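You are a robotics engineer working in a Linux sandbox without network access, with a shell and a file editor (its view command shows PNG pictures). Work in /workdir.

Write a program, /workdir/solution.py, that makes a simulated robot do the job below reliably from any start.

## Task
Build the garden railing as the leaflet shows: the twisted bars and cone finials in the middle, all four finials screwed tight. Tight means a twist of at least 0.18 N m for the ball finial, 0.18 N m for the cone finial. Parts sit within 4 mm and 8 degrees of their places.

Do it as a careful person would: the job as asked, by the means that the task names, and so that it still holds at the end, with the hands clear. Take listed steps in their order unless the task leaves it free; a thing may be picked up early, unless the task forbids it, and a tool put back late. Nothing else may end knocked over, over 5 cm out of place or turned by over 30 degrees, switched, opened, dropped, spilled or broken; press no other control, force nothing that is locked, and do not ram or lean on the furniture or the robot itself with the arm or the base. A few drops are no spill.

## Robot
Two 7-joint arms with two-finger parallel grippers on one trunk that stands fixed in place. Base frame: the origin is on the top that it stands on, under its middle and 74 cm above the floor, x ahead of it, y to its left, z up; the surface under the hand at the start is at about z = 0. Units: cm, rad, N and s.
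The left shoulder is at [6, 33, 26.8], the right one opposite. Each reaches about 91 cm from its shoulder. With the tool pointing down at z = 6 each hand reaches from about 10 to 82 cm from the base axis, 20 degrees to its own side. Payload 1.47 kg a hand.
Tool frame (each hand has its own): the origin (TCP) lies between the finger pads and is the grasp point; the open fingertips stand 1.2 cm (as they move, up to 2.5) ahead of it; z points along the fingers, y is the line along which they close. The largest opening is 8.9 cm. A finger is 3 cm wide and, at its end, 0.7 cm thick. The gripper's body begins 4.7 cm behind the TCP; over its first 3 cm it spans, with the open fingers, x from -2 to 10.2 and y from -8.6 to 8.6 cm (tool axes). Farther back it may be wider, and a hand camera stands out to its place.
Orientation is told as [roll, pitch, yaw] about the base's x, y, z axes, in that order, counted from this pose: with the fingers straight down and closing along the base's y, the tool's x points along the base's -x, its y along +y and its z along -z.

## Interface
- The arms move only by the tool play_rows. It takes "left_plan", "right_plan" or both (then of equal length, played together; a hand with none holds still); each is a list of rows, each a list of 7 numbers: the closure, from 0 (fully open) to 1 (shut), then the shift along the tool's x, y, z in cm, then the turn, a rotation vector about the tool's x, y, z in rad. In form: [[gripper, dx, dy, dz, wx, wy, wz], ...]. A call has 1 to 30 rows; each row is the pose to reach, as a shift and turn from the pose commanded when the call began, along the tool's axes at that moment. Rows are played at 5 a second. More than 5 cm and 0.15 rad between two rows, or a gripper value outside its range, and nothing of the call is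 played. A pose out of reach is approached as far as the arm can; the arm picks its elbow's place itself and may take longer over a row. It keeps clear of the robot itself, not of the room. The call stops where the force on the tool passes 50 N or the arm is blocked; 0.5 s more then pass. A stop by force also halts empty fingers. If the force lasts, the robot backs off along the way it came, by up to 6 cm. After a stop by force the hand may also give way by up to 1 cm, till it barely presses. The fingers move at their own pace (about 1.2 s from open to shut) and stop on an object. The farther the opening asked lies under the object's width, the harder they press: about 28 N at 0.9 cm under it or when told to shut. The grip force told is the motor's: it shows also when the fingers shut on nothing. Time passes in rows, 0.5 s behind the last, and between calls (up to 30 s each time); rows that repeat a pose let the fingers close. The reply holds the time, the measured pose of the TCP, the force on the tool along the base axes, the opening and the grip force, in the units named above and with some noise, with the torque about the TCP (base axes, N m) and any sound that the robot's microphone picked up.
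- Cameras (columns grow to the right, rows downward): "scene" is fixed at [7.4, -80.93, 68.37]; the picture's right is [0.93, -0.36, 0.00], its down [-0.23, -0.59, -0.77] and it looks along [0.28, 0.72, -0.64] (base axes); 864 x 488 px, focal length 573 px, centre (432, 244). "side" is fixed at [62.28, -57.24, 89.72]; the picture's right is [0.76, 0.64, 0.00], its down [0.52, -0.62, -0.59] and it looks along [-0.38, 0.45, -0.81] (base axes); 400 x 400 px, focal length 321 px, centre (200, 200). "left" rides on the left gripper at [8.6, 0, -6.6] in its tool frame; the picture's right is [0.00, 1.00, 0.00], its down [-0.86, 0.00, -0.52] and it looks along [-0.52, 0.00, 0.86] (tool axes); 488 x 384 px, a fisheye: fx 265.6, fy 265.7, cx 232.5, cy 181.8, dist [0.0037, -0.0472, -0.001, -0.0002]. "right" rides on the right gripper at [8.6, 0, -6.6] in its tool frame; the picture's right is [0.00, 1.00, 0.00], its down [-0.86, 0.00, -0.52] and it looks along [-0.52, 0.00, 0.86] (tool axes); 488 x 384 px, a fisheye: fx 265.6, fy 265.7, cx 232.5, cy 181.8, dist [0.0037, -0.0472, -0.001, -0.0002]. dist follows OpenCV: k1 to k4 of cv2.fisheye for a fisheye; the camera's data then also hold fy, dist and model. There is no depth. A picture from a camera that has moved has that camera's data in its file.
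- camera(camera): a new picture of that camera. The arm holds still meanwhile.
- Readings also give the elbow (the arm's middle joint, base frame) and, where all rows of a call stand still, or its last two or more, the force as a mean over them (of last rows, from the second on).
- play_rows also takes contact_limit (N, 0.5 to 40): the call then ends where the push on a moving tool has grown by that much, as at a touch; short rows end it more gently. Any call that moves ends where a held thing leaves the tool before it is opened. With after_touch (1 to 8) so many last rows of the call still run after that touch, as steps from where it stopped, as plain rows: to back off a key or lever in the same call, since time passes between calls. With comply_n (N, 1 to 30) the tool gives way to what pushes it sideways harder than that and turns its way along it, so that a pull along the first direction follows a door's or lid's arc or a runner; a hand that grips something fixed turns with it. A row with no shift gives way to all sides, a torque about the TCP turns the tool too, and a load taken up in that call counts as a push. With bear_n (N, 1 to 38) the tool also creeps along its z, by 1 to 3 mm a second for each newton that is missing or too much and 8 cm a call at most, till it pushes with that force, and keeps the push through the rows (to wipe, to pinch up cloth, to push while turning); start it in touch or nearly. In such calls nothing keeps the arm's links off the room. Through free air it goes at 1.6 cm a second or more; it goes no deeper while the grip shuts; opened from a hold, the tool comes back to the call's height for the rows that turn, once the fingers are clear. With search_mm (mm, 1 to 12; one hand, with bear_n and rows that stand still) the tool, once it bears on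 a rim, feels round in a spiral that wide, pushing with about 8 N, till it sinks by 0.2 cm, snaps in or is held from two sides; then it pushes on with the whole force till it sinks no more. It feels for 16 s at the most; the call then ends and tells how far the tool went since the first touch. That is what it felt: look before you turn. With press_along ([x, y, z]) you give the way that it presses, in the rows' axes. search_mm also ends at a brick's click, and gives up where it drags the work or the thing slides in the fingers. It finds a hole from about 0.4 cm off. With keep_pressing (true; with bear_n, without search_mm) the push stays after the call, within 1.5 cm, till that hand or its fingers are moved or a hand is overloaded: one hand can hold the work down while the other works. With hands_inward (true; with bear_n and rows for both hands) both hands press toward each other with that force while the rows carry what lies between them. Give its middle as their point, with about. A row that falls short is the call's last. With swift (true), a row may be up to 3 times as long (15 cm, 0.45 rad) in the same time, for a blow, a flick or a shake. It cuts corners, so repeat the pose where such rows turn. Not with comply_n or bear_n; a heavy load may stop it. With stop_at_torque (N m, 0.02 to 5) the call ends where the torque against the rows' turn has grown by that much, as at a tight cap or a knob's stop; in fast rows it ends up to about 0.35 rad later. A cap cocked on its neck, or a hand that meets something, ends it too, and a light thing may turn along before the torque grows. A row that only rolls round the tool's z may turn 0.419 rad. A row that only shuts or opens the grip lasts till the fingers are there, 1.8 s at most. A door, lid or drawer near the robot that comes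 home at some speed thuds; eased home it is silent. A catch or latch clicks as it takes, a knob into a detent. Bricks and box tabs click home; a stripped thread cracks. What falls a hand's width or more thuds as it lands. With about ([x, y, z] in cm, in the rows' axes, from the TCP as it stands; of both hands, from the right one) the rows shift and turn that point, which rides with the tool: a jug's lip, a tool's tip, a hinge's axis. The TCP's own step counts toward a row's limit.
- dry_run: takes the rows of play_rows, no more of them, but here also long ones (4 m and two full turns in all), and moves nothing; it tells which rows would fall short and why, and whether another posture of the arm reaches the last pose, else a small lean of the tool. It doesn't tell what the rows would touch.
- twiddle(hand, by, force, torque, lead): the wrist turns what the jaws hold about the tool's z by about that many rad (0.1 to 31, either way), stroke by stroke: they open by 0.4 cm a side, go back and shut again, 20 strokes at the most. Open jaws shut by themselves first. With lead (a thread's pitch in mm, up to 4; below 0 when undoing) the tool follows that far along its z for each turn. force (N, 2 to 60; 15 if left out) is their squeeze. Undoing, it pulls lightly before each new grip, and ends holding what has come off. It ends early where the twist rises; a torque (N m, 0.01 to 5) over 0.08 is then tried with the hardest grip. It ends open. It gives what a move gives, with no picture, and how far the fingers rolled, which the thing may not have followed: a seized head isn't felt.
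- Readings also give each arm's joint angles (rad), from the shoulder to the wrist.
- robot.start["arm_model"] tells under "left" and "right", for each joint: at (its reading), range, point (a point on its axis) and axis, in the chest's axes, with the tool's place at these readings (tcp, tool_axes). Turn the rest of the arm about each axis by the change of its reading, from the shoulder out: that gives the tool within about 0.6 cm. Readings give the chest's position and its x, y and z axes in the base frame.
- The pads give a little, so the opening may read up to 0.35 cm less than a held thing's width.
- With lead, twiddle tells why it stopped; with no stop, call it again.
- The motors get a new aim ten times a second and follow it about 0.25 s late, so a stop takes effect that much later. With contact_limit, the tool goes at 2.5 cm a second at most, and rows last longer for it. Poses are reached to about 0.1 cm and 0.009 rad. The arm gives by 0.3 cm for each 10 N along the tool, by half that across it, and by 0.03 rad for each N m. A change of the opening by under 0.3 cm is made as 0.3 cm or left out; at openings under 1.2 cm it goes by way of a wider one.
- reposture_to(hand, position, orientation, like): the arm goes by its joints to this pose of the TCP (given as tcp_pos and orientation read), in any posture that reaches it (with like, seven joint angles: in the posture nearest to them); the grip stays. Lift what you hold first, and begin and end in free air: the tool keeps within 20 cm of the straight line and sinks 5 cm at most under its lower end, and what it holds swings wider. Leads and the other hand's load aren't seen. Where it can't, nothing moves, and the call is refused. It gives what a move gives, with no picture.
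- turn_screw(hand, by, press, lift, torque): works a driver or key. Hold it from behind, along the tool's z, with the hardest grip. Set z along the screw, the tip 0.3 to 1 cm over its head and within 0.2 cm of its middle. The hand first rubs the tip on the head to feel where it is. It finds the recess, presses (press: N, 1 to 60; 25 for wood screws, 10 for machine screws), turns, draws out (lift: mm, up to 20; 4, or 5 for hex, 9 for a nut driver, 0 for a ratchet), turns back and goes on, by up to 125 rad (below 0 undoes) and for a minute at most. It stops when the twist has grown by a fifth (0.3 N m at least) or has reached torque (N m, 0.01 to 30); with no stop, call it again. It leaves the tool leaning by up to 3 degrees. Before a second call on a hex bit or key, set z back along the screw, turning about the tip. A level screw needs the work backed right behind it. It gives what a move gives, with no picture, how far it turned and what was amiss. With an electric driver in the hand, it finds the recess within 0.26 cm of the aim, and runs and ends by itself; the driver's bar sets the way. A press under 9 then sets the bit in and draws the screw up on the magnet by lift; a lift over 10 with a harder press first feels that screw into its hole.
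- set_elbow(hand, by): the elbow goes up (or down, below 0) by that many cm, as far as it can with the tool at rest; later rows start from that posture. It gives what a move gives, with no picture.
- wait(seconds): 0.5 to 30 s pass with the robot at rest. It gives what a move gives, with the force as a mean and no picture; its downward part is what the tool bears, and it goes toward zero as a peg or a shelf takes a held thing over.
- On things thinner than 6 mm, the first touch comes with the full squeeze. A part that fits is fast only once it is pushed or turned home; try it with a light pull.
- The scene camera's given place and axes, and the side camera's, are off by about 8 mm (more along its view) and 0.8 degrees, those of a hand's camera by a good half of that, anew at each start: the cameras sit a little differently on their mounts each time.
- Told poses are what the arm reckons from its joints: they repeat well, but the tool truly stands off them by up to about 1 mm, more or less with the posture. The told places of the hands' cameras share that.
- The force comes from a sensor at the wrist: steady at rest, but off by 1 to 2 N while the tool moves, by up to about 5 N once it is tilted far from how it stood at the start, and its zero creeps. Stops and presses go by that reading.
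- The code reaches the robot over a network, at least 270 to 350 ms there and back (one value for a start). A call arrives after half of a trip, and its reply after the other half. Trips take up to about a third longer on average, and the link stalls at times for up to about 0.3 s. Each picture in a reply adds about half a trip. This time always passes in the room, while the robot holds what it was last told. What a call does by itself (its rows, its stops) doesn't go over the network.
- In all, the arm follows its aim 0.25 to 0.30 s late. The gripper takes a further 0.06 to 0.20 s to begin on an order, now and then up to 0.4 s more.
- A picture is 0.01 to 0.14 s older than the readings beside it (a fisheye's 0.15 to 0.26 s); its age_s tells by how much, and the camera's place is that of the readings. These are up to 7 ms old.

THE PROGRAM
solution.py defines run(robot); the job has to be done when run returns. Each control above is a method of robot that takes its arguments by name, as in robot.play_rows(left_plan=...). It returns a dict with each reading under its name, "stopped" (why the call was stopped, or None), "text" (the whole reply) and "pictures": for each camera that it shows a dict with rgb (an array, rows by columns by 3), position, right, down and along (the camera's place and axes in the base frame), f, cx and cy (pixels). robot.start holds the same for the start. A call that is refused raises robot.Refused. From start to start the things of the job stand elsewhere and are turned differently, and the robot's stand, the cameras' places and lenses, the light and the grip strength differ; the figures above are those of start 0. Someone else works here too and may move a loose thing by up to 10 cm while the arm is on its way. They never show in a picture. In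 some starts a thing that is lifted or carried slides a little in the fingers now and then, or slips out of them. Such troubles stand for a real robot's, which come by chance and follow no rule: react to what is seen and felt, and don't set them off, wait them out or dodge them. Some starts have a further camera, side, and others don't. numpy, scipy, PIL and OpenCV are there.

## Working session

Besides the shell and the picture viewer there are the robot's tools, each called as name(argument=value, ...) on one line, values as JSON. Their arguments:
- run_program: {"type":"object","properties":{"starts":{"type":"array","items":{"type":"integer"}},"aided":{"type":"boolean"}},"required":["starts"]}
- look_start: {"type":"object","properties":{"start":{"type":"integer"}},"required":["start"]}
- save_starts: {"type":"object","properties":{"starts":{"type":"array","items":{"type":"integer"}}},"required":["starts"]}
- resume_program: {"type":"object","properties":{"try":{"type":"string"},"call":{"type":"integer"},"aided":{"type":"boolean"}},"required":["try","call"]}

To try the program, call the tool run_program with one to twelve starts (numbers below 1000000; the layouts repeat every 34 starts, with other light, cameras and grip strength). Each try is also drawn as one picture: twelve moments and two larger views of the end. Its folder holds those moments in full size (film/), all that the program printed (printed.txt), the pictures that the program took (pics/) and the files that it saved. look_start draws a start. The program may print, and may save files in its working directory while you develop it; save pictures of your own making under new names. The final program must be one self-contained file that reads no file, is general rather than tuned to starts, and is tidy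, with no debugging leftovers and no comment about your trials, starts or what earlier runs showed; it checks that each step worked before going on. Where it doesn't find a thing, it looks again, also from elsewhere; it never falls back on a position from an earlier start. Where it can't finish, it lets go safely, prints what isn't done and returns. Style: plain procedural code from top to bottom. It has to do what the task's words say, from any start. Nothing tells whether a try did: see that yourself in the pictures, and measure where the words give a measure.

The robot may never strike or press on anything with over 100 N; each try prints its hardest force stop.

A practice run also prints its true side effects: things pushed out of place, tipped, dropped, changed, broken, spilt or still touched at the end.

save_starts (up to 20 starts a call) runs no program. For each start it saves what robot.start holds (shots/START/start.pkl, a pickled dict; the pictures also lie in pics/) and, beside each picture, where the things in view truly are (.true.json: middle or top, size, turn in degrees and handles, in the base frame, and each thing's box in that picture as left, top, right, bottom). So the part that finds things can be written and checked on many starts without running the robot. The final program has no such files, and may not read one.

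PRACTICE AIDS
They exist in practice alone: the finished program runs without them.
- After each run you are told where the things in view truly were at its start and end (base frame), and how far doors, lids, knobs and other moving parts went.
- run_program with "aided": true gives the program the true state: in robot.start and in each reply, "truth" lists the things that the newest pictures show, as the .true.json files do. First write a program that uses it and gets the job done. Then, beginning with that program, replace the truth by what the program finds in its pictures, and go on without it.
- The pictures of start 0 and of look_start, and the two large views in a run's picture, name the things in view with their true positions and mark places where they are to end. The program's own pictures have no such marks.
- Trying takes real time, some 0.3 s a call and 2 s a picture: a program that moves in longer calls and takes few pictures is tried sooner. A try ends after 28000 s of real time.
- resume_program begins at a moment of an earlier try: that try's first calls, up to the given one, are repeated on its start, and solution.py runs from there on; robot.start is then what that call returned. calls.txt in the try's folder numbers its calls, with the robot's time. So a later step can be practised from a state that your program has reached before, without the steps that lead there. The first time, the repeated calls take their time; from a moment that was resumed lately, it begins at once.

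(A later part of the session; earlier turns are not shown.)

```bash
cd /workdir && ls dev tmp | head -120 && wc -l dev/*.py && cat dev/p2_motion.py
```

```text
dev:
base0.py
base1.py
build.sh
e1.py
e10.py
e2.py
e3.py
e4.py
e5.py
e6.py
e7.py
e8.py
e9.py
exp_common.py
final.py
hooks.py
p1_shapes.py
p2_motion.py
p3_vision.py
p4_find.py
p5_steps.py
parts.txt
vis0.py

tmp:
a.png
b.png
b1.py
b2.py
b3.py
b4.py
b5.py
c1.py
calls.py
cases.py
crop.py
dg.py
diag.py
drops.py
e1.py
ed.py
env.py
ev.sh
f1.py
f2.py
f3.py
f4.py
f5.py
f6.py
f7.py
final.py
fingers.pkl
fp.pkl
from.sh
hb.py
ikemu.py
k.sh
kin.py
lean.txt
lf.py
lf2.py
lf3.py
lf4.py
lg.sh
lint.py
log.sh
ls_over.py
m1.py
m2.py
m_foot.py
m_parts.py
mk_truth.py
mock.py
mont.py
o1.txt
o2.txt
p1.txt
p2.txt
pics.py
plan_all.py
plan_test.py
reach.py
ref.py
rep.npy
rep.pkl
rep.py
s1.py
sc.py
show.py
sw.py
sw2.py
sw3.py
sync.py
sync2.py
sync3.py
t1.py
t10.py
t11.py
t12.py
t13.py
t14.py
t15.py
t16.py
t17.py
t2.py
t3.py
t4.py
t5.py
t6.py
t7.py
t8.py
t9.py
tt.py
x1.py
x2.py
x3.py
    26 dev/base0.py
    45 dev/base1.py
    43 dev/e1.py
    30 dev/e10.py
    49 dev/e2.py
    41 dev/e3.py
    19 dev/e4.py
    49 dev/e5.py
    40 dev/e6.py
    40 dev/e7.py
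    50 dev/e8.py
    44 dev/e9.py
    36 dev/exp_common.py
    14 dev/final.py
    41 dev/hooks.py
   232 dev/p1_shapes.py
   415 dev/p2_motion.py
   206 dev/p3_vision.py
   753 dev/p4_find.py
   923 dev/p5_steps.py
   106 dev/vis0.py
  3202 total


# ---------------------------------------------------------------- arms: kinematics and clearance

OPEN, EMPTY = 8.88, 0.3  # the widest opening, and the one under which the fingers hold nothing
SLIP = 4.0  # how far a bar may have slid down in the fingers
PARKED = np.array([0, -0.6, 0, 1.6, 0, 1.2, 0])
STANCES = [(0, 0), (0.5, 0), (-0.5, 0), (1.1, 0), (-1.1, 0), (0, 2.7), (0, -2.7), (0, 1.9), (0, -1.9)]  # see postures
LENS = pose((8.6, 0, -6.6), np.array([[0, 1, 0], [-0.8559, 0, -0.5172], [-0.5172, 0, 0.8559]]).T)


def load_arms(start):
    for hand in HANDS:
        model = start["arm_model"][hand]
        axes = np.array(model["axis"], float)
        axes /= np.linalg.norm(axes, axis=1)[:, None]
        left, _, right = np.linalg.svd(np.array(model["tool_axes"], float).T)
        S["arm"][hand] = {"axes": axes, "cross": np.array([np.cross(np.eye(3), axis) for axis in axes]),
                          "points": np.array(model["point"], float), "at": np.array(model["at"], float),
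                          "range": np.array(model["range"], float), "tool": pose(model["tcp"], left @ right),
                          "chest": np.array(start["chest position"], float)}


def shoulder(hand):
    return S["arm"][hand]["points"][0] + S["arm"][hand]["chest"]


def chain(hand, joints):
    """For each row of joint angles: a point on every joint axis, the axes, and the tool's pose."""
    arm = S["arm"][hand]
    axes, place = np.tile(np.eye(3), (len(joints), 1, 1)), np.tile(arm["chest"], (len(joints), 1))
    points, directions = [], []
    for k in range(7):
        point, cross, angle = arm["points"][k], arm["cross"][k], (joints[:, k] - arm["at"][k])[:, None, None]
        points.append(axes @ point + place)
        directions.append(axes @ arm["axes"][k])
        axes = axes @ (np.eye(3) + np.sin(angle) * cross + (1 - np.cos(angle)) * (cross @ cross))
        place = points[-1] - axes @ point
    tools = np.tile(np.eye(4), (len(joints), 1, 1))
    tools[:, :3, :3], tools[:, :3, 3] = axes, place
    return np.stack(points, 1), np.stack(directions, 1), tools @ arm["tool"]


def solve(hand, joints, goals, rounds, weights=np.ones(7)):
    """Damped least squares from the given angles; returns the angles and whether they reach the goals."""
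    joints = joints.copy()
    for _ in range(rounds + 1):
        points, axes, tools = chain(hand, joints)
        miss = np.hstack([(goals[:, :3, 3] - tools[:, :3, 3]) / 30,
                          turn_vector(goals[:, :3, :3] @ tools[:, :3, :3].transpose(0, 2, 1))])
        jacobian = np.concatenate([np.cross(axes, tools[:, None, :3, 3] - points) / 30, axes], 2)
        weighted = jacobian * weights[:, None]
        square = jacobian.transpose(0, 2, 1) @ weighted + 2e-4 * np.eye(6)
        step = (weighted @ np.linalg.solve(square, miss[:, :, None]))[:, :, 0]
        joints += step * np.minimum(1, 0.5 / np.maximum(abs(step).max(1), 1e-9))[:, None]
    return joints, np.linalg.norm(miss, axis=1) < 0.004


def slack(hand, joints):
    """How far each posture is from a joint's end or from a stretched elbow."""
    ends = S["arm"][hand]["range"]
    return np.minimum(np.minimum(joints - ends[:, 0], ends[:, 1] - joints).min(-1), joints[..., 3] - 0.42)


def postures(hand, goals, swivel, flip):
    """Elbow-up postures for the goals, with the upper arm's roll held at the swivel, or else the forearm's at the flip."""
    arm = S["arm"][hand]
    joints = np.tile([0, -0.2, swivel, 2.4 if flip else 1.9, flip, -0.8 if flip else 1.4, 0], (len(goals), 1))
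    wrist, now = goals[:, :3, 3] - 20 * goals[:, :3, 2] - shoulder(hand), chain(hand, joints)[2][:, :3, 3] - shoulder(hand)
    joints[:, 0] = wrap(np.arctan2(wrist[:, 1], wrist[:, 0]) - np.arctan2(now[:, 1], now[:, 0])) * arm["axes"][0, 2]
    _, axes, tools = chain(hand, joints)
    twist = tools[:, :3, :3].transpose(0, 2, 1) @ goals[:, :3, :3]
    joints[:, 6] = (np.arctan2(twist[:, 1, 0] - twist[:, 0, 1], twist[:, 0, 0] + twist[:, 1, 1])
                    * (axes[:, 6] * tools[:, :3, 2]).sum(1))
    joints, good = solve(hand, joints, goals, 16, np.array([1, 1, flip != 0, 1, flip == 0, 1, 1.0]))
    joints[:, ::2] = wrap(joints[:, ::2])
    return joints, good


def follow(hand, joints, starts, goals, steps):
    """The postures that the arm passes on straight tool moves, and whether it gets through."""
    passed, good = [], np.ones(len(joints), bool)
    spin = turn_vector(starts[:, :3, :3].transpose(0, 2, 1) @ goals[:, :3, :3])
    for share in np.arange(1, steps + 1) / steps:
        now = starts * (1 - share) + goals * share
        now[:, :3, :3] = starts[:, :3, :3] @ Rotation.from_rotvec(spin * share).as_matrix()
        before = joints
        joints, reached = solve(hand, joints, now, 3)
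        good &= reached & (abs(joints - before).max(1) < 0.7) & (slack(hand, joints) > 0.06)
        passed.append(joints)
    return np.stack(passed, 1), good


def hand_spheres(gap):
    """Spheres (x, y, z, radius) that cover the gripper, in the tool frame."""
    tip, inner = tip_ahead(gap), gap / 2
    spheres = [(x, side * (inner + out), tip - back, radius) for side in (1, -1)
               for out, back, radius, xs in ((0.35, 0.35, 0.36, (-1.2, -0.4, 0.4, 1.2)), (0.35, 1.1, 0.4, (-1.15, 0, 1.15)),
                                             (0.7, 2.2, 0.8, (-0.85, 0.85)), (0.7, 3.5, 0.9, (-0.8, 0.8)),
                                             (1.4, 5.0, 1.4, (-0.6, 0.6)), (2.8, 6.6, 1.9, (0,)))
               for x in xs]
    spheres += [(0, y, -6.7, 2.1) for y in (-3, -1, 1, 3)] + [(0, y, -10, 3.2) for y in (-3.2, 0, 3.2)]
    spheres += [(0, 0, z, 4.6) for z in (-13.5, -18, -22, -26)] + [(0, y, -15, 1.6) for y in (-5.2, 5.2)]
    spheres += [(-3.9, y, z, 1.7) for y in (-0.9, 0.9) for z in (-8.7, -11)]
    spheres += [(8.8, 0, -7.1, 2.3), (6.6, 0, -9.4, 1.4), (4.6, 0, -10.9, 1.4)]
    return np.array(spheres, float)


def load_spheres(kind, held):
    """Spheres that cover a part held at this pose in the tool frame."""
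    if kind in PROFILES:
        own = np.array([(0, 0, z, r) for r, z in PROFILES[kind] if r - 0.3 < z < PROFILES[kind][-1][1] - r + 0.3])
    elif kind in BARS:
        own = np.array([(0, 0, z, 0.7) for z in np.linspace(0.7 - SLIP, 18.3, 16)])
    else:
        own = [(x, y, 0.4, 0.45) for x in np.linspace(-13.4, 13.4, 21) for y in (-0.8, 0.8)]
        own = np.array(own + [(x, 0, 1.7, 1.7) for x in (-14, 14) if kind == "scrolled"])
    return np.column_stack([apply(held, own[:, :3]), own[:, 3]])


def link_spheres(points, axes):
    """Spheres along forearm and wrist (the first seven) and upper arm, for the output of chain."""
    base, elbow, wrist = points[:, 1], points[:, 3], points[:, 5]
    centres = [wrist, wrist + 5 * axes[:, 5], wrist - 5 * axes[:, 5]]
    centres += [wrist + (elbow - wrist) * share for share in (0.2, 0.4, 0.6, 0.8)]
    centres += [elbow + 4 * axes[:, 3], elbow - 4 * axes[:, 3], elbow * 0.7 + base * 0.3, elbow * 0.4 + base * 0.6]
    return np.stack(centres, 1), np.array([5.5, 5, 5, 6.5, 6.5, 7, 7.5, 7, 7, 7.5, 7.5])


def other(hand):
    return HANDS[1 - HANDS.index(hand)]


def column(hand):
    """The arm's base, with the distance that the robot keeps from it."""
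    base = shoulder(hand)
    return [(pose(base * (1, 1, 0.2)), (0, 0, 5.3), 7.7), (pose(base * (1, 1, 0.7)), (0, 0, 9), 7.0),
            (pose(base * (1, 1, 0) + (-7, 0, 3.5)), (2, 1, 1), 1.5)]


def boxes_of(thing):
    """Rounded boxes (frame, half sizes, rounding) that cover a thing."""
    return [(thing["pose"] @ pose(middle, turn((sum(roll), 0, 0))), half, rounding)
            for middle, half, rounding, *roll in BOXES[thing["kind"]]]


def fixtures(skip=()):
    """Rounded boxes for the things on the table, the walls and the robot's post."""
    boxes = [(pose((0, 0, 4)), (0, 0, 4), 5.5), (pose((-3, 0, 10)), (6, 2, 0.5), 2), (pose((-6, 0, 45)), (4, 0, 35), 3)]
    return boxes + [box for thing in besides(*skip) for box in boxes_of(thing)] + S["room"]


def obstacles(hand, skip=(), alone=False):
    """The fixtures and the other arm, as it stands or, for a hand that works alone, as it is parked."""
    points, axes, tools = chain(other(hand), (PARKED if alone else joints_now(other(hand)))[None])
    centres, radii = link_spheres(points, axes)
    margin = 6.7 if alone or S["parked"][other(hand)] else 1
    arm = [(pose(centre), (0, 0, 0), radius + margin) for centre, radius in zip([*centres[0], shoulder(other(hand))], [*radii, 7])]
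    arm += [(frame, half, rounding + 1.5) for frame, half, rounding in column(other(hand))]
    return fixtures(skip) + arm + [(tools[0] @ pose((2.5, 0, -12)), (5, 5, 12), 4.5)]


def box_distance(boxes, centres):
    """Distance of each point from the nearest box."""
    nearest = np.full(centres.shape[:-1], np.inf, np.float32)
    centres = centres.astype(np.float32)
    for frame, half, rounding in boxes:
        out = abs((centres - np.float32(frame[:3, 3])) @ np.float32(frame[:3, :3])) - np.float32(half)
        inside = np.minimum(np.maximum(np.maximum(out[..., 0], out[..., 1]), out[..., 2]), 0)
        np.maximum(out, 0, out=out)
        np.minimum(nearest, np.sqrt(np.einsum("...k,...k", out, out)) + inside - rounding, out=nearest)
    return nearest


def arm_spheres(hand, joints, spheres):
    """For each posture the centres of these tool spheres and then of the links' spheres, and the radii of all."""
    points, axes, tools = chain(hand, joints)
    links, link_radii = link_spheres(points, axes)
    centres = np.concatenate([spheres[:, :3] @ tools[:, :3, :3].transpose(0, 2, 1) + tools[:, None, :3, 3], links], 1)
    return centres, np.concatenate([spheres[:, 3] + np.clip(-spheres[:, 2] - 3, 0, 10) * 0.06, link_radii + 0.8])


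def clearance(hand, joints, spheres, boxes, floor=0.0, leeway=0.0):
    """For each posture, the least room of the arm with these tool spheres.

    floor lowers the table for the fingers; leeway lets the arm come nearer to itself, where the robot keeps it clear anyway.
    """
    centres, radii = arm_spheres(hand, joints, spheres)
    lowered = floor * np.concatenate([spheres[:, 2] > -2.2, np.zeros(len(radii) - len(spheres))])
    room = np.minimum(box_distance(boxes, centres), centres[..., 2] + lowered) - radii
    own = box_distance(column(hand), centres[:, :-6]) - radii[:-6]
    upper = (np.linalg.norm(centres[:, :len(spheres) + 3, None] - centres[:, None, -4:], axis=3).min(2)
             - radii[:len(spheres) + 3] - 5)
    return np.minimum(room.min(1), np.minimum(own.min(1), upper.min(1)) + leeway)


def failures(hand, option):
    """How often this hand has failed at the last pose of the option."""
    gaps = [apart(tool, option["path"][-1]) for failed_hand, tool in S["failed"] if failed_hand == hand]
    return sum(distance < 2 and angle < 0.3 for distance, angle in gaps)


def blame(option):
    S["failed"].append((option["hand"], option["path"][-1]))


def choose(hand, options, gap, skip=(), alone=False, floor=1.5, stances=STANCES):
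    """Ranks options {"path": tool poses, "cost": number} by whether the arm can follow them, and by their room."""
    spheres, boxes, ranked = hand_spheres(gap), obstacles(hand, skip, alone), {}
    options = [dict(option, cost=option["cost"] + 4 * failures(hand, option)) for option in options]
    for swivel, flip in stances:
        todo = [k for k in range(len(options)) if k not in ranked or ranked[k]["room"] < 1.0]
        if not todo:
            break
        paths = np.array([options[k]["path"] for k in todo])
        joints, good = postures(hand, paths[:, 0], swivel, flip)
        good &= slack(hand, joints) > 0.1
        todo, paths, passed = np.array(todo)[good], paths[good], joints[good][:, None]
        if not len(todo):
            continue
        good = np.ones(len(todo), bool)
        for leg in range(paths.shape[1] - 1):
            distance, angle = np.max([apart(path[leg], path[leg + 1]) for path in paths], 0)
            steps = int(np.clip(max(distance / 2.5, angle / 0.25), 1, 8))
            more, through = follow(hand, passed[:, -1], paths[:, leg], paths[:, leg + 1], steps)
            passed, good = np.concatenate([passed, more], 1), good & through
        for k, row in zip(todo[good], passed[good]):
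            room, ease = clearance(hand, row, spheres, boxes, floor, S["leeway"]).min(), slack(hand, row).min()
            score = 2 * min(room, 1.0) + 0.3 * min(room, 3.0) + 2 * min(ease, 0.4) - 20 * (room <= 0)
            score -= 0.3 * abs(swivel) + 2 * abs(flip) + options[k]["cost"]
            if k not in ranked or score > ranked[k]["score"]:
                ranked[k] = dict(options[k], hand=hand, joints=row[0], room=room, score=score, flip=flip)
    return sorted(ranked.values(), key=lambda option: -option["score"])


# ---------------------------------------------------------------- arms: moves

def keep(reply):
    S["reply"] = reply
    return reply


def reading(hand, name):
    return np.array(S["reply"][f"{hand}_{name}"], float)


def joints_now(hand):
    return reading(hand, "joint angles")


def gap_now(hand):
    return float(reading(hand, "finger_gap"))


def tool_now(hand):
    roll, pitch, yaw = reading(hand, "orientation")
    return tool_pose(reading(hand, "tcp_pos"), yaw, pitch, roll)


def pause(seconds=0.5):
    return keep(S["robot"].wait(seconds=seconds))


def play(hand, poses, gap=None, **how):
    """Plays one row per pose. Returns why the call was stopped, or None."""
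    if gap is not None:
        S["closure"][hand] = float(np.clip(1 - gap / OPEN, 0, 1))
    reply = keep(S["robot"].play_rows(**{f"{hand}_plan": rows_for(hand, poses)}, **how))
    distance, angle = apart(tool_now(hand), poses[-1])
    short = "bear_n" not in how and (distance > 0.6 or angle > 0.05)
    S["aim"][hand] = tool_now(hand) if reply["stopped"] or short or "bear_n" in how else poses[-1]
    debug_move(hand, reply, short)
    return reply["stopped"] or ("fell short" if short else None)


def slide(hand, goal, gap=None, step=2.5, **how):
    """A straight tool move. Returns why it was stopped, or None."""
    start = S["aim"][hand]
    distance, angle = apart(start, goal)
    count = int(np.ceil(max(distance / step, angle / 0.12, 1e-6)))
    poses = [between(start, goal, (k + 1) / count) for k in range(count)]
    for first in range(0, count, 24):
        stopped = play(hand, poses[first:first + 24], gap, **how)
        if stopped:
            return stopped
    return None


def set_gap(hand, gap):
    play(hand, [S["aim"][hand]], gap)
    return gap_now(hand)


def hoists(hand, posture, tool, heights, spheres, boxes):
    """For each height a (tool pose, posture) that a straight and clear move up from this one leads to, or None."""
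    inward = (shoulder(hand) - tool[:3, 3]) * (1, 1, 0)
    far, tops = norm(inward), []
    for height in heights:
        rise = max(height - tool[2, 3], 0)
        pull = np.clip(far - np.sqrt(max(60 ** 2 - max(height - 2, 0) ** 2, 400)) - 6, 0, rise) if far > 30 else -min(30 - far, rise)
        tops += [shifted(raised(tool, rise), inward / far * pull * share) for share in ((0, 0.5, 1) if far > 26 else (1, 0.5, 0))]
    tops = np.array(tops)
    passed, good = follow(hand, np.tile(posture, (len(tops), 1)), np.tile(tool, (len(tops), 1, 1)), tops, 8)
    good |= np.linalg.norm(tops[:, :3, 3] - tool[:3, 3], axis=1) < 0.01
    room = clearance(hand, np.vstack([posture, *passed]), spheres, boxes)
    good &= room[1:].reshape(len(tops), -1).min(1) > min(room[0] - 0.2, 1.0)
    return [next(((tops[n], passed[n, -1]) for n in range(k, k + 3) if good[n]), None) for k in range(0, len(tops), 3)]


def swing_room(hand, postures, spheres, boxes):
    """The least room on joint moves through the postures.

    Less of it is asked for close to a cramped first or last posture, and more of it by the light leaflet.
    """
    passed = np.vstack([np.linspace(a, b, int(4 + 9 * abs(b - a).max())) for a, b in zip(postures, postures[1:])])
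    rooms = [clearance(hand, passed, spheres, boxes)]
    for leaflet in of_kind("leaflet"):
        centres, radii = arm_spheres(hand, passed, spheres)
        rooms.append(0.55 * ((box_distance(boxes_of(leaflet), centres) - radii).min(1) - 1))
    excuses = [[0.8 - room[end] - 4 * abs(passed - passed[end]).max(1) for end in (0, -1)] for room in rooms]
    return (np.array(rooms) + np.maximum(np.max(excuses, 1), 0)).min()


def route(hand, joints, goal, load, detour):
    """A clear way to a posture: up, across by the joints, down. Returns the top of the way up and the postures across, or None."""
    gap = max(gap_now(hand), OPEN * (1 - S["closure"][hand]))
    spheres = hand_spheres(gap) if load is None else np.vstack([hand_spheres(gap), load])
    boxes, start = obstacles(hand), S["aim"][hand]
    heights = [h for h in range(8, 60, 4) if h > min(start[2, 3], goal[2, 3]) - 4]
    ends = zip(hoists(hand, joints_now(hand), start, heights, spheres, boxes), hoists(hand, joints, goal, heights, spheres, boxes))
    ways = [(up[0], [up[1], down[1]]) for up, down in ends if up and down]
    detours = []
    for top, (first, last) in [ways[k] for k in S["dice"].integers(len(ways), size=60)] if ways else ():
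        via = (first + last) / 2 + S["dice"].normal(size=7) * (0.4, 0.4, 0.2, 0.4, 0.2, 0.4, 1.2)
        detours += [(top, [first, via, last])] * bool(slack(hand, via) > 0.1)
    best, least, ample = None, 0.3, 2.5 if load is None else 1.6
    for way in detours if detour else ways + detours:
        if least > (ample if detour or len(way[1]) == 2 else 1.0):
            break
        room = swing_room(hand, way[1], spheres, boxes)
        if room > least + 0.3:
            best, least = way, room
    return best


def swing(hand, joints, retries=2):
    """Moves by the joints, in pieces so short that the robot takes the direct way. Returns whether it got there."""
    start = joints_now(hand)
    points, _, tools = chain(hand, np.linspace(start, joints, 9))
    places = tools[:, :3, 3]
    bulge = places - np.linspace(places[0], places[-1], 9)
    if np.linalg.norm(bulge, axis=1).max() > 14 or bulge[:, 2].min() < -3.5:
        return swing(hand, (start + joints) / 2, retries) and swing(hand, joints, retries)
    angles = Rotation.from_matrix(tools[-1, :3, :3] @ DOWNWARD).as_euler("xyz")
    try:
        reply = keep(S["robot"].reposture_to(hand=hand, position=places[-1].tolist(), orientation=angles.tolist(), like=joints.tolist()))
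    except S["robot"].Refused:
        debug("refused", start.round(1), joints.round(1))
        return retries > 0 and swing(hand, (start + joints) / 2, retries - 1) and swing(hand, joints, retries - 1)
    S["aim"][hand] = tool_now(hand) if reply["stopped"] else tools[-1]
    debug_move(hand, reply, False)
    return not reply["stopped"] and np.linalg.norm(chain(hand, joints_now(hand)[None])[0][0] - points[-1], axis=1).max() < 7


def travel(hand, option, load=None):
    """Takes the hand to the first pose of a ranked option. Returns whether it got there."""
    goal = option["path"][0]
    for attempt in range(3):
        way = route(hand, option["joints"], goal, load, attempt > 0)
        if way is None or load is not None and gap_now(hand) < EMPTY:
            debug("no route")
            return False
        top, postures = way
        debug("detour", attempt) if len(postures) > 2 else None
        S["parked"][hand] = False
        if apart(top, S["aim"][hand])[0] > 0.3 and slide(hand, top, step=4):
            continue
        if all(swing(hand, posture) for posture in postures[1:]):
            return apart(S["aim"][hand], goal)[0] < 0.15 or not slide(hand, goal, step=4)
    return False


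def rows_for(hand, poses):
    steps = [inverse(S["aim"][hand]) @ goal for goal in poses]
    return [[S["closure"][hand], *map(float, step[:3, 3]), *map(float, turn_vector(step[:3, :3]))] for step in steps]


def in_reach(hand, poses):
    return not len(poses) or "every row is in reach" in S["robot"].dry_run(**{f"{hand}_plan": rows_for(hand, poses)})["text"]


def go(ranked, load=None, least=0.0, tries=6):
    """Travels to the best option that has room and a clear way, and returns it; None if there is none."""
    for option in [option for option in ranked if option["room"] > least][:tries]:
        arrived = travel(option["hand"], option, load)
        if load is not None and gap_now(option["hand"]) < EMPTY:
            raise Astray("the part has left the fingers")
        if arrived and in_reach(option["hand"], option["path"][1:]):
            return option
        blame(option)
        debug("option failed", option["path"][0][:3, 3], option["room"])
    return None


def park(hand):
    """Folds the arm high over its own base."""
    joints = np.r_[PARKED[:6], np.clip(joints_now(hand)[6], -2.6, 2.6)]
    if not S["parked"][hand]:
        S["parked"][hand] = travel(hand, {"path": chain(hand, joints[None])[2], "joints": joints})
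        debug("parked", hand, S["parked"][hand])


def employ(hand):
    park(other(hand))
    S["busy"] = hand
```

```bash
cd /workdir && cat dev/p1_shapes.py && cat dev/hooks.py && cat tmp/t6.py && cat tmp/ed.py
```

```text
"""Builds the garden railing of the leaflet with two arms and their hand cameras.

Order of work: twisted bars, plain bars, straight rail, knuckles, scrolled rail, cone finials, ball finials.
Every part is located by fitting its outline to pictures, measured again in the fingers, and checked in its place.
Lengths are in cm, angles in rad. A pose is a 4 x 4 matrix in the base frame.
"""
from itertools import permutations, product

import cv2
import numpy as np
from scipy.ndimage import map_coordinates
from scipy.spatial.transform import Rotation

HANDS = ("left", "right")
S = {}  # what the program knows: robot, readings, commanded poses, camera mounts and the things on the table


class Stuck(Exception):
    """A step cannot be done."""


class Astray(Exception):
    """A thing is not where it was thought to be, or a move did not go as planned."""


# ---------------------------------------------------------------- poses

UP = np.array([0.0, 0.0, 1.0])
DOWNWARD = np.diag([-1.0, 1.0, -1.0])


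def turn(vector):
    return cv2.Rodrigues(np.asarray(vector, float))[0]


def turn_vector(matrix):
    return Rotation.from_matrix(matrix).as_rotvec()


def pose(place=(0, 0, 0), axes=None):
    result = np.eye(4)
    result[:3, 3] = place
    if axes is not None:
        result[:3, :3] = axes
    return result


def flat_pose(x, y, z, yaw):
    return pose((x, y, z), turn((0, 0, yaw)))


def tool_pose(place, yaw, pitch=0.0, roll=0.0):
    return pose(place, turn((0, 0, yaw)) @ turn((0, pitch, 0)) @ turn((roll, 0, 0)) @ DOWNWARD)


def inverse(frame):
    return np.linalg.inv(frame)


def apply(frame, points):
    return np.asarray(points, float) @ frame[:3, :3].T + frame[:3, 3]


def shifted(frame, by):
    return pose(frame[:3, 3] + by, frame[:3, :3])


def raised(frame, by):
    return shifted(frame, UP * by)


def nudged(frame, six):
    """The frame, shifted along and turned about its own axes."""
    return frame @ pose(six[:3], turn(six[3:6]))


def between(first, second, share):
    step = turn_vector(first[:3, :3].T @ second[:3, :3])
    return pose(first[:3, 3] * (1 - share) + second[:3, 3] * share, first[:3, :3] @ turn(step * share))


def apart(first, second):
    """Distance and angle between two poses."""
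    return norm(first[:3, 3] - second[:3, 3]), norm(turn_vector(first[:3, :3].T @ second[:3, :3]))


def norm(vector):
    return float(np.linalg.norm(vector))


def wrap(angle, period=2 * np.pi):
    return (angle + period / 2) % period - period / 2


def spins(count):
    return np.arange(count) * 2 * np.pi / count


def heading(vector):
    return float(np.arctan2(vector[1], vector[0]))


def lean(frame):
    return float(np.arccos(np.clip(frame[2, 2], -1, 1)))


# ---------------------------------------------------------------- shapes of the parts

SOCKET_X = (-12.0, -4.0, 4.0, 12.0)
SOCKET_TOP, SOCKET_FLOOR = 4.6, 1.2
BAR_BODY, BAR_LENGTH, PIN_RADIUS = 13.5, 19.0, 0.4
RAIL_THICK, KNUCKLE_HIGH = 0.8, 3.0
BLOCK_X, BLOCK_TOP, BLOCK_FLOOR = (-7.5, -2.5, 2.5, 7.5), 4.0, 0.8
LEAFLET_SIDE = [(-9.5, 0.1), (9.1, 26.5), (9.3, 26.3)]
SCROLL = [(13.9, 0), (14.7, 0.2), (15.3, 0.75), (15.6, 1.6), (15.45, 2.4), (14.95, 2.95), (14.3, 3.17), (13.7, 2.95),
          (13.3, 2.45), (13.2, 2)]
# Edge colours weigh the rise of R, G and B from a part to the wood round it, any change, and a change to a warmer hue.
IRON, COPPER, BRASS = (1, 0.3, -0.3, 0, 0), (-0.7, 1.2, 0.8, 0, 0), (0, -0.25, 1.6, 0, 0)
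GLOSS, STEEL, MIRROR, HOLE = (0.2, 0.06, -0.06, 0, 0.48), (0, 0, 0, 1, 0), (0, 0, 0, 0, 0), (0.6, 0.7, 0.7, 0, 0)
BARS, RAILS, FINIALS = ("twisted", "plain"), ("straight", "scrolled"), ("cone", "ball")
PROFILES = {  # (radius, height) from the foot up
    "knuckle": [(0.91, 0), (1.12, 0.5), (1.28, 1), (1.35, 1.5), (1.28, 2), (1.12, 2.5), (0.91, 3)],
    "ball": [(1.15, 0), (1.15, 0.3), (0.72, 0.92), (0.7, 1.2), (0.88, 1.5), (1.13, 1.8), (1.31, 2.2), (1.35, 2.55),
             (1.28, 3), (1.11, 3.3), (0.86, 3.6), (0.52, 3.8), (0.1, 3.9)],
    "cone": [(1.15, 0), (1.15, 0.3), (0.72, 0.9), (0.71, 1.2), (0.92, 1.5), (1.18, 1.8), (1.29, 2.1), (1.27, 2.4),
             (1.08, 3), (0.9, 3.5), (0.13, 5.5)],
}


def rectangle(half_x, half_y, x=0.0, y=0.0):
    return [(x - half_x, y - half_y), (x + half_x, y - half_y), (x + half_x, y + half_y), (x - half_x, y + half_y)]


def circle(radius, count=24, x=0.0, y=0.0):
    return [(x + radius * np.cos(a), y + radius * np.sin(a)) for a in np.arange(count) * 2 * np.pi / count]


def level(polygon, z):
    return np.array([[x, y, z] for x, y in polygon], float)


def prism(polygon, low, high):
    return np.vstack([level(polygon, low), level(polygon, high)])


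def lathed(profile):
    return [np.vstack([level(circle(a[0]), a[1]), level(circle(b[0]), b[1])]) for a, b in zip(profile, profile[1:])]


def shape(solids, holes=(), colours=None, rim_colour=HOLE):
    """Convex solids with their edge colours, and holes as (rim, lower rim or None)."""
    pieces = [*solids, *[rim for hole in holes for rim in hole if rim is not None]]
    ends = np.cumsum([0] + [len(piece) for piece in pieces])
    index = iter(np.arange(a, b) for a, b in zip(ends, ends[1:]))
    colours = list(colours or [IRON] * len(solids)) + [rim_colour] * (len(pieces) - len(solids))
    return {"points": np.vstack(pieces), "swell": 1e-5, "solids": [next(index) for _ in solids],
            "holes": [[None if rim is None else next(index) for rim in hole] for hole in holes],
            "colours": np.repeat(np.float32(colours), np.diff(ends), axis=0)}


def joined(parts):
    """One shape from (shape, pose) pairs, without their holes."""
    return shape([apply(frame, model["points"][index]) for model, frame in parts for index in model["solids"]], (),
                 [model["colours"][index[0]] for model, _ in parts for index in model["solids"]])


def make_shapes():
    feet = [prism([(x - 1.48, -5), (x, -6.77), (x + 1.48, -5), (x + 1.48, 5), (x, 6.77), (x - 1.48, 5)], 0, 0.9)
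            for x in (-14.04, 14.04)]
    sockets = [prism(rectangle(1.3, 1.3, x), 2.6, SOCKET_TOP) for x in SOCKET_X]
    rail_holes = [(level(circle(0.48, 16, x), RAIL_THICK), level(circle(0.48, 16, x), 0)) for x in SOCKET_X]
    scrolls = [prism(SCROLL, -1.2, 1.2)[:, [0, 2, 1]] * (side, 1, 1) for side in (1, -1)]
    square = rectangle(0.6, 0.6)
    rings = [level(rectangle(0.53, 0.53), 4.2 + k / 2) @ turn((0, 0, k * np.pi / 8)).T for k in range(17)]
    twist = [prism(square, 0, 4.2), prism(square, 12.2, BAR_BODY), *[np.vstack(pair) for pair in zip(rings, rings[1:])]]
    pin = [prism(circle(PIN_RADIUS, 16), BAR_BODY, BAR_LENGTH - 1), prism(circle(PIN_RADIUS, 20), BAR_LENGTH - 1, BAR_LENGTH)]
    plate, pad = rectangle(1.59, 0.315, 0, 4.845), rectangle(1.37, 0.046, 0, 4.483)
    finger = [prism(plate, -0.38, 0.92), prism(pad, -0.33, 0.97),
              np.vstack([prism(pad, -3, -0.33), prism(rectangle(1.9, 0.6, 0, 4.845), -3, -0.39)])]
    shapes = {
        "open fingers": shape([piece * (1, side, 1) for piece in finger for side in (1, -1)], (), [IRON] * 4 + [MIRROR] * 2),
        "foot": shape([prism(rectangle(16, 1.6), 0.9, 2.6), *feet, *sockets],
                      [(level(rectangle(0.68, 0.68, x), SOCKET_TOP), None) for x in SOCKET_X]),
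        "plain": shape([prism(square, 0, BAR_BODY), *pin], (), [IRON, MIRROR, STEEL]),
        "twisted": shape([*twist, *pin], (), [IRON] * len(twist) + [MIRROR, STEEL]),
        "straight": shape([prism(rectangle(13.8, 1.2), 0, RAIL_THICK)], rail_holes, [GLOSS]),
        "scrolled": shape([prism(rectangle(13.9, 1.2), 0, RAIL_THICK), *scrolls], rail_holes, [GLOSS] * 3),
        "bar end": shape([prism(rectangle(0.57, 0.57), *span) for span in ((0, 3), (3, BAR_BODY))], (), [IRON, MIRROR]),
        "pin": shape(pin, [(level(circle(PIN_RADIUS, 20), BAR_LENGTH), None)], [MIRROR, STEEL], STEEL),
        "block": shape([prism(rectangle(10.5, 3.75), 0, BLOCK_TOP)], (), [STEEL]),
        "leaflet": shape([np.array([(x, y, z) for x in (-21, 21) for y, z in LEAFLET_SIDE])], (), [STEEL]),
    }
    for kind, profile in PROFILES.items():
        holes = [(level(circle(0.46), KNUCKLE_HIGH), None), (level(circle(0.46), 0)[::-1], None)] * (kind == "knuckle")
        shapes[kind] = shape(lathed(profile), holes, [COPPER if kind == "knuckle" else BRASS] * (len(profile) - 1))
        shapes[kind]["swell"] = 1.0
    return shapes


SHAPES = make_shapes()
COUNTS = {"twisted": 2, "plain": 2, "straight": 1, "scrolled": 1, "knuckle": 4, "cone": 2, "ball": 2}
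MIDDLES = {"foot": 0, "block": 0, "leaflet": 0, "twisted": 8, "plain": 8, "straight": 0.4, "scrolled": 0.4, "knuckle": 1.5, "ball": 2, "cone": 2.1}
BOXES = {  # what the hands keep clear of: (middle, half sizes, rounding, and any roll) in the thing's own frame
    "foot": [((0, 0, 1.3), (16, 1.6, 1.3), 0), *[((x, 0, 0.45), (1.5, 6.6, 0.45), 0) for x in (-14, 14)],
             *[((x, 0, 3.6), (1.3, 1.3, 1), 0) for x in SOCKET_X]],
    **{kind: [((0, 0, 6.7), (0.1, 0.1, 6.1), 0.65), ((0, 0, 16), (0, 0, 2.65), 0.45)] for kind in BARS},
    "straight": [((0, 0, 0.4), (13.8, 1.2, 0.4), 0)],
    "scrolled": [((0, 0, 0.4), (14, 1.2, 0.4), 0), *[((x, 0, 1.6), (1.2, 1.2, 1.6), 0) for x in (-14.4, 14.4)]],
    "knuckle": [((0, 0, 1.5), (0, 0, 0.4), 1.35)],
    "ball": [((0, 0, 1.7), (0, 0, 0.9), 1.35)],
    "cone": [((0, 0, 1.6), (0, 0, 0.8), 1.3), ((0, 0, 4), (0, 0, 0.9), 0.7)],
    "block": [((0, 0, 2), (10.5, 3.75, 2), 0)],
    "rest": [((0, 0, 0.6), (8.6, 8.2, 0.6), 0)],
    "leaflet": [((0, 1.4, 12.2), (21.4, 16.2, 2), 0.15, 0.958), ((0, 5, 8), (21, 4.5, 8), 0.7)],
}


def tip_ahead(gap):
    """How far the fingertips stand ahead of the TCP at this opening."""
    return 5.5 * np.sqrt(1 - (gap / 11 - 0.16) ** 2) - 3.0


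def finger_solids(gap):
    tip, inner = tip_ahead(gap), gap / 2
    finger = [prism(rectangle(1.5, 0.35, 0, inner + 0.35), tip - 1.6, tip),
              prism(rectangle(1.5, 0.7, 0, inner + 0.7), tip - 4.5, tip - 1.6),
              np.vstack([level(rectangle(1.5, 1.0, 0, inner + 1.3), tip - 4.3),
                         level(rectangle(1.5, 2.0, 0, inner + 2.2), tip - 7.3)])]
    return [piece * (1, side, 1) for piece in finger for side in (1, -1)]


PALM = np.vstack([level(rectangle(2, 4.2), -4.7), level(rectangle(2.3, 5.2), -8), level(rectangle(3.7, 4.5), -13)])


# DEV-BEGIN
import pickle, time
DEV = {"log": [], "pics": [], "t0": time.time(), "label": ""}
np.set_printoptions(precision=3, suppress=True, linewidth=200)
def debug(*a):
    with open("log.txt", "a") as f: print(f"[{S['reply']['clock']:.0f} p{len(DEV['pics'])}]", *a, file=f)
class Spy:
    def __init__(s, r): s.r = r; s.Refused = r.Refused; s.start = r.start
    def __getattr__(s, n):
        def f(**k):
            try: rep = getattr(s.r, n)(**k)
            except s.Refused as e:
                DEV["log"].append({"call": n, "args": k, "refused": str(e)}); raise
            DEV["log"].append({a: b for a, b in rep.items() if a != "pictures"} | {"call": n, "args": k})
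            if "truth" in rep: DEV["truth"] = rep["truth"]
            if n == "camera" and len(DEV["pics"]) % 20 == 19: dev_save(False)
            return rep
        return f
_look = look
def look(hand):
    v = _look(hand)
    DEV["pics"].append({k: x for k, x in v.items() if k not in ("image", "free", "rgb", "tints")} | {"joints": {h: joints_now(h) for h in HANDS}, "mount": S["mount"][hand].copy(), "label": DEV["label"], "call": len(DEV["log"]), "truth": DEV.get("truth")})
    return v
def debug_move(hand, r, short):
    if short or (r["stopped"] and "force on the tool changed" not in r["stopped"]) or "sound" in r["text"] or "heard" in r["text"]: say("MOVE", hand)
def say(tag,h):
    r=S['reply']; debug(tag,r[h+'_tcp_pos'],r[h+'_orientation'],'F',r[h+'_contact_force'],'gap',r[h+'_finger_gap'],*[l[:150] for l in r['text'].split('\n') if not l.startswith(('clock','left_','right_','chest')) and 'force on the tool changed' not in l and 'allow a turn' not in l])
def tr(name, near):
    T=[t for t in DEV.get('truth') or [] if name in t['name']]
    if T:
        t=min(T,key=lambda t:norm(np.array(t['centre'])-near)); debug('   TRUE',t['name'],t['centre'],t['foot_top_z'],t['yaw'],t['tilt'])
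def dev_count():
    DEV["n"] = DEV.get("n", 0) + 1
    if DEV["n"] > 14: raise Stuck("dev limit")
def label(t): DEV["label"] = t
def dev_save(end=True):
    pickle.dump({"log": DEV["log"], "pics": DEV["pics"], "start": {k: v for k, v in S["robot"].start.items() if k != "pictures"}, "S": {k: v for k, v in S.items() if k not in ("robot", "views")}}, open("data.pkl", "wb"))
    if end: print("real time", round(time.time() - DEV["t0"]), "cpu", round(time.process_time()), "MB", __import__("resource").getrusage(0).ru_maxrss // 1024)
# DEV-END
exec(open('/workdir/tmp/env.py').read())
import glob,os,time
runs=[os.path.basename(r) for r in sorted(glob.glob(sys.argv[1])) if '262' not in r]
for run in runs:
    d=load(run); T=truths(d); tf=[t for t in d['start']['truth'] if t['name']=='foot rail'][0]
    n=next(k for k,p in enumerate(d['pics']) if p['label']=='block')
    V=[view_of(p) for p in d['pics'][:n]]
    S['things']=[S['foot']]+[{'kind':KIND[t['name']],'pose':flat_pose(*t['centre'][:2],.8,0)} for t in d['start']['truth'] if KIND[t['name']] in BARS]+of_kind('leaflet')
    old={h:S['mount'][h].copy() for h in HANDS}
    S['foot']['pose']=fit_pose(V,SHAPES['foot'],foot(),(1,1,0,0,0,.05))[0]
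    LOG.clear(); t0=time.time(); calibrate(V,True)
    S['mount'],new=old,dict(S['mount']); 
    q=[fit_pose([v for v in V if v['hand']==h],SHAPES['open fingers'],np.eye(4),[0]*6)[1] for h in ()]
    fq=[fit(lambda x:[(dict(v,free=np.ones_like(v['free'])),SHAPES['open fingers'],v['tool']) for v in V if v['hand']==h],[1e-5],(2,))[1] for h in HANDS]
    print(run,'q%.2f'%LOG[-1][-1],'fing',np.round(fq,2),LOG[-1][2][3:6].round(2),*[((new[h]-old[h])*[1,1,1,100,100,100]).round(2) for h in HANDS],(foot()[:2,3]-tf['centre'][:2]).round(2),round(time.time()-t0))
def sub(p, pairs):
    s=open(p).read()
    for a,b in pairs:
        assert s.count(a)==1,(p,a,s.count(a))
        s=s.replace(a,b)
    open(p,'w').write(s)
def between(p,a,b,new):
    s=open(p).read(); i=s.index(a); j=s.index(b,i); open(p,'w').write(s[:i]+new+s[j:])
P1,P2,P3,P4,P5=['/workdir/dev/'+n for n in ('p1_shapes.py','p2_motion.py','p3_vision.py','p4_find.py','p5_steps.py')]
```

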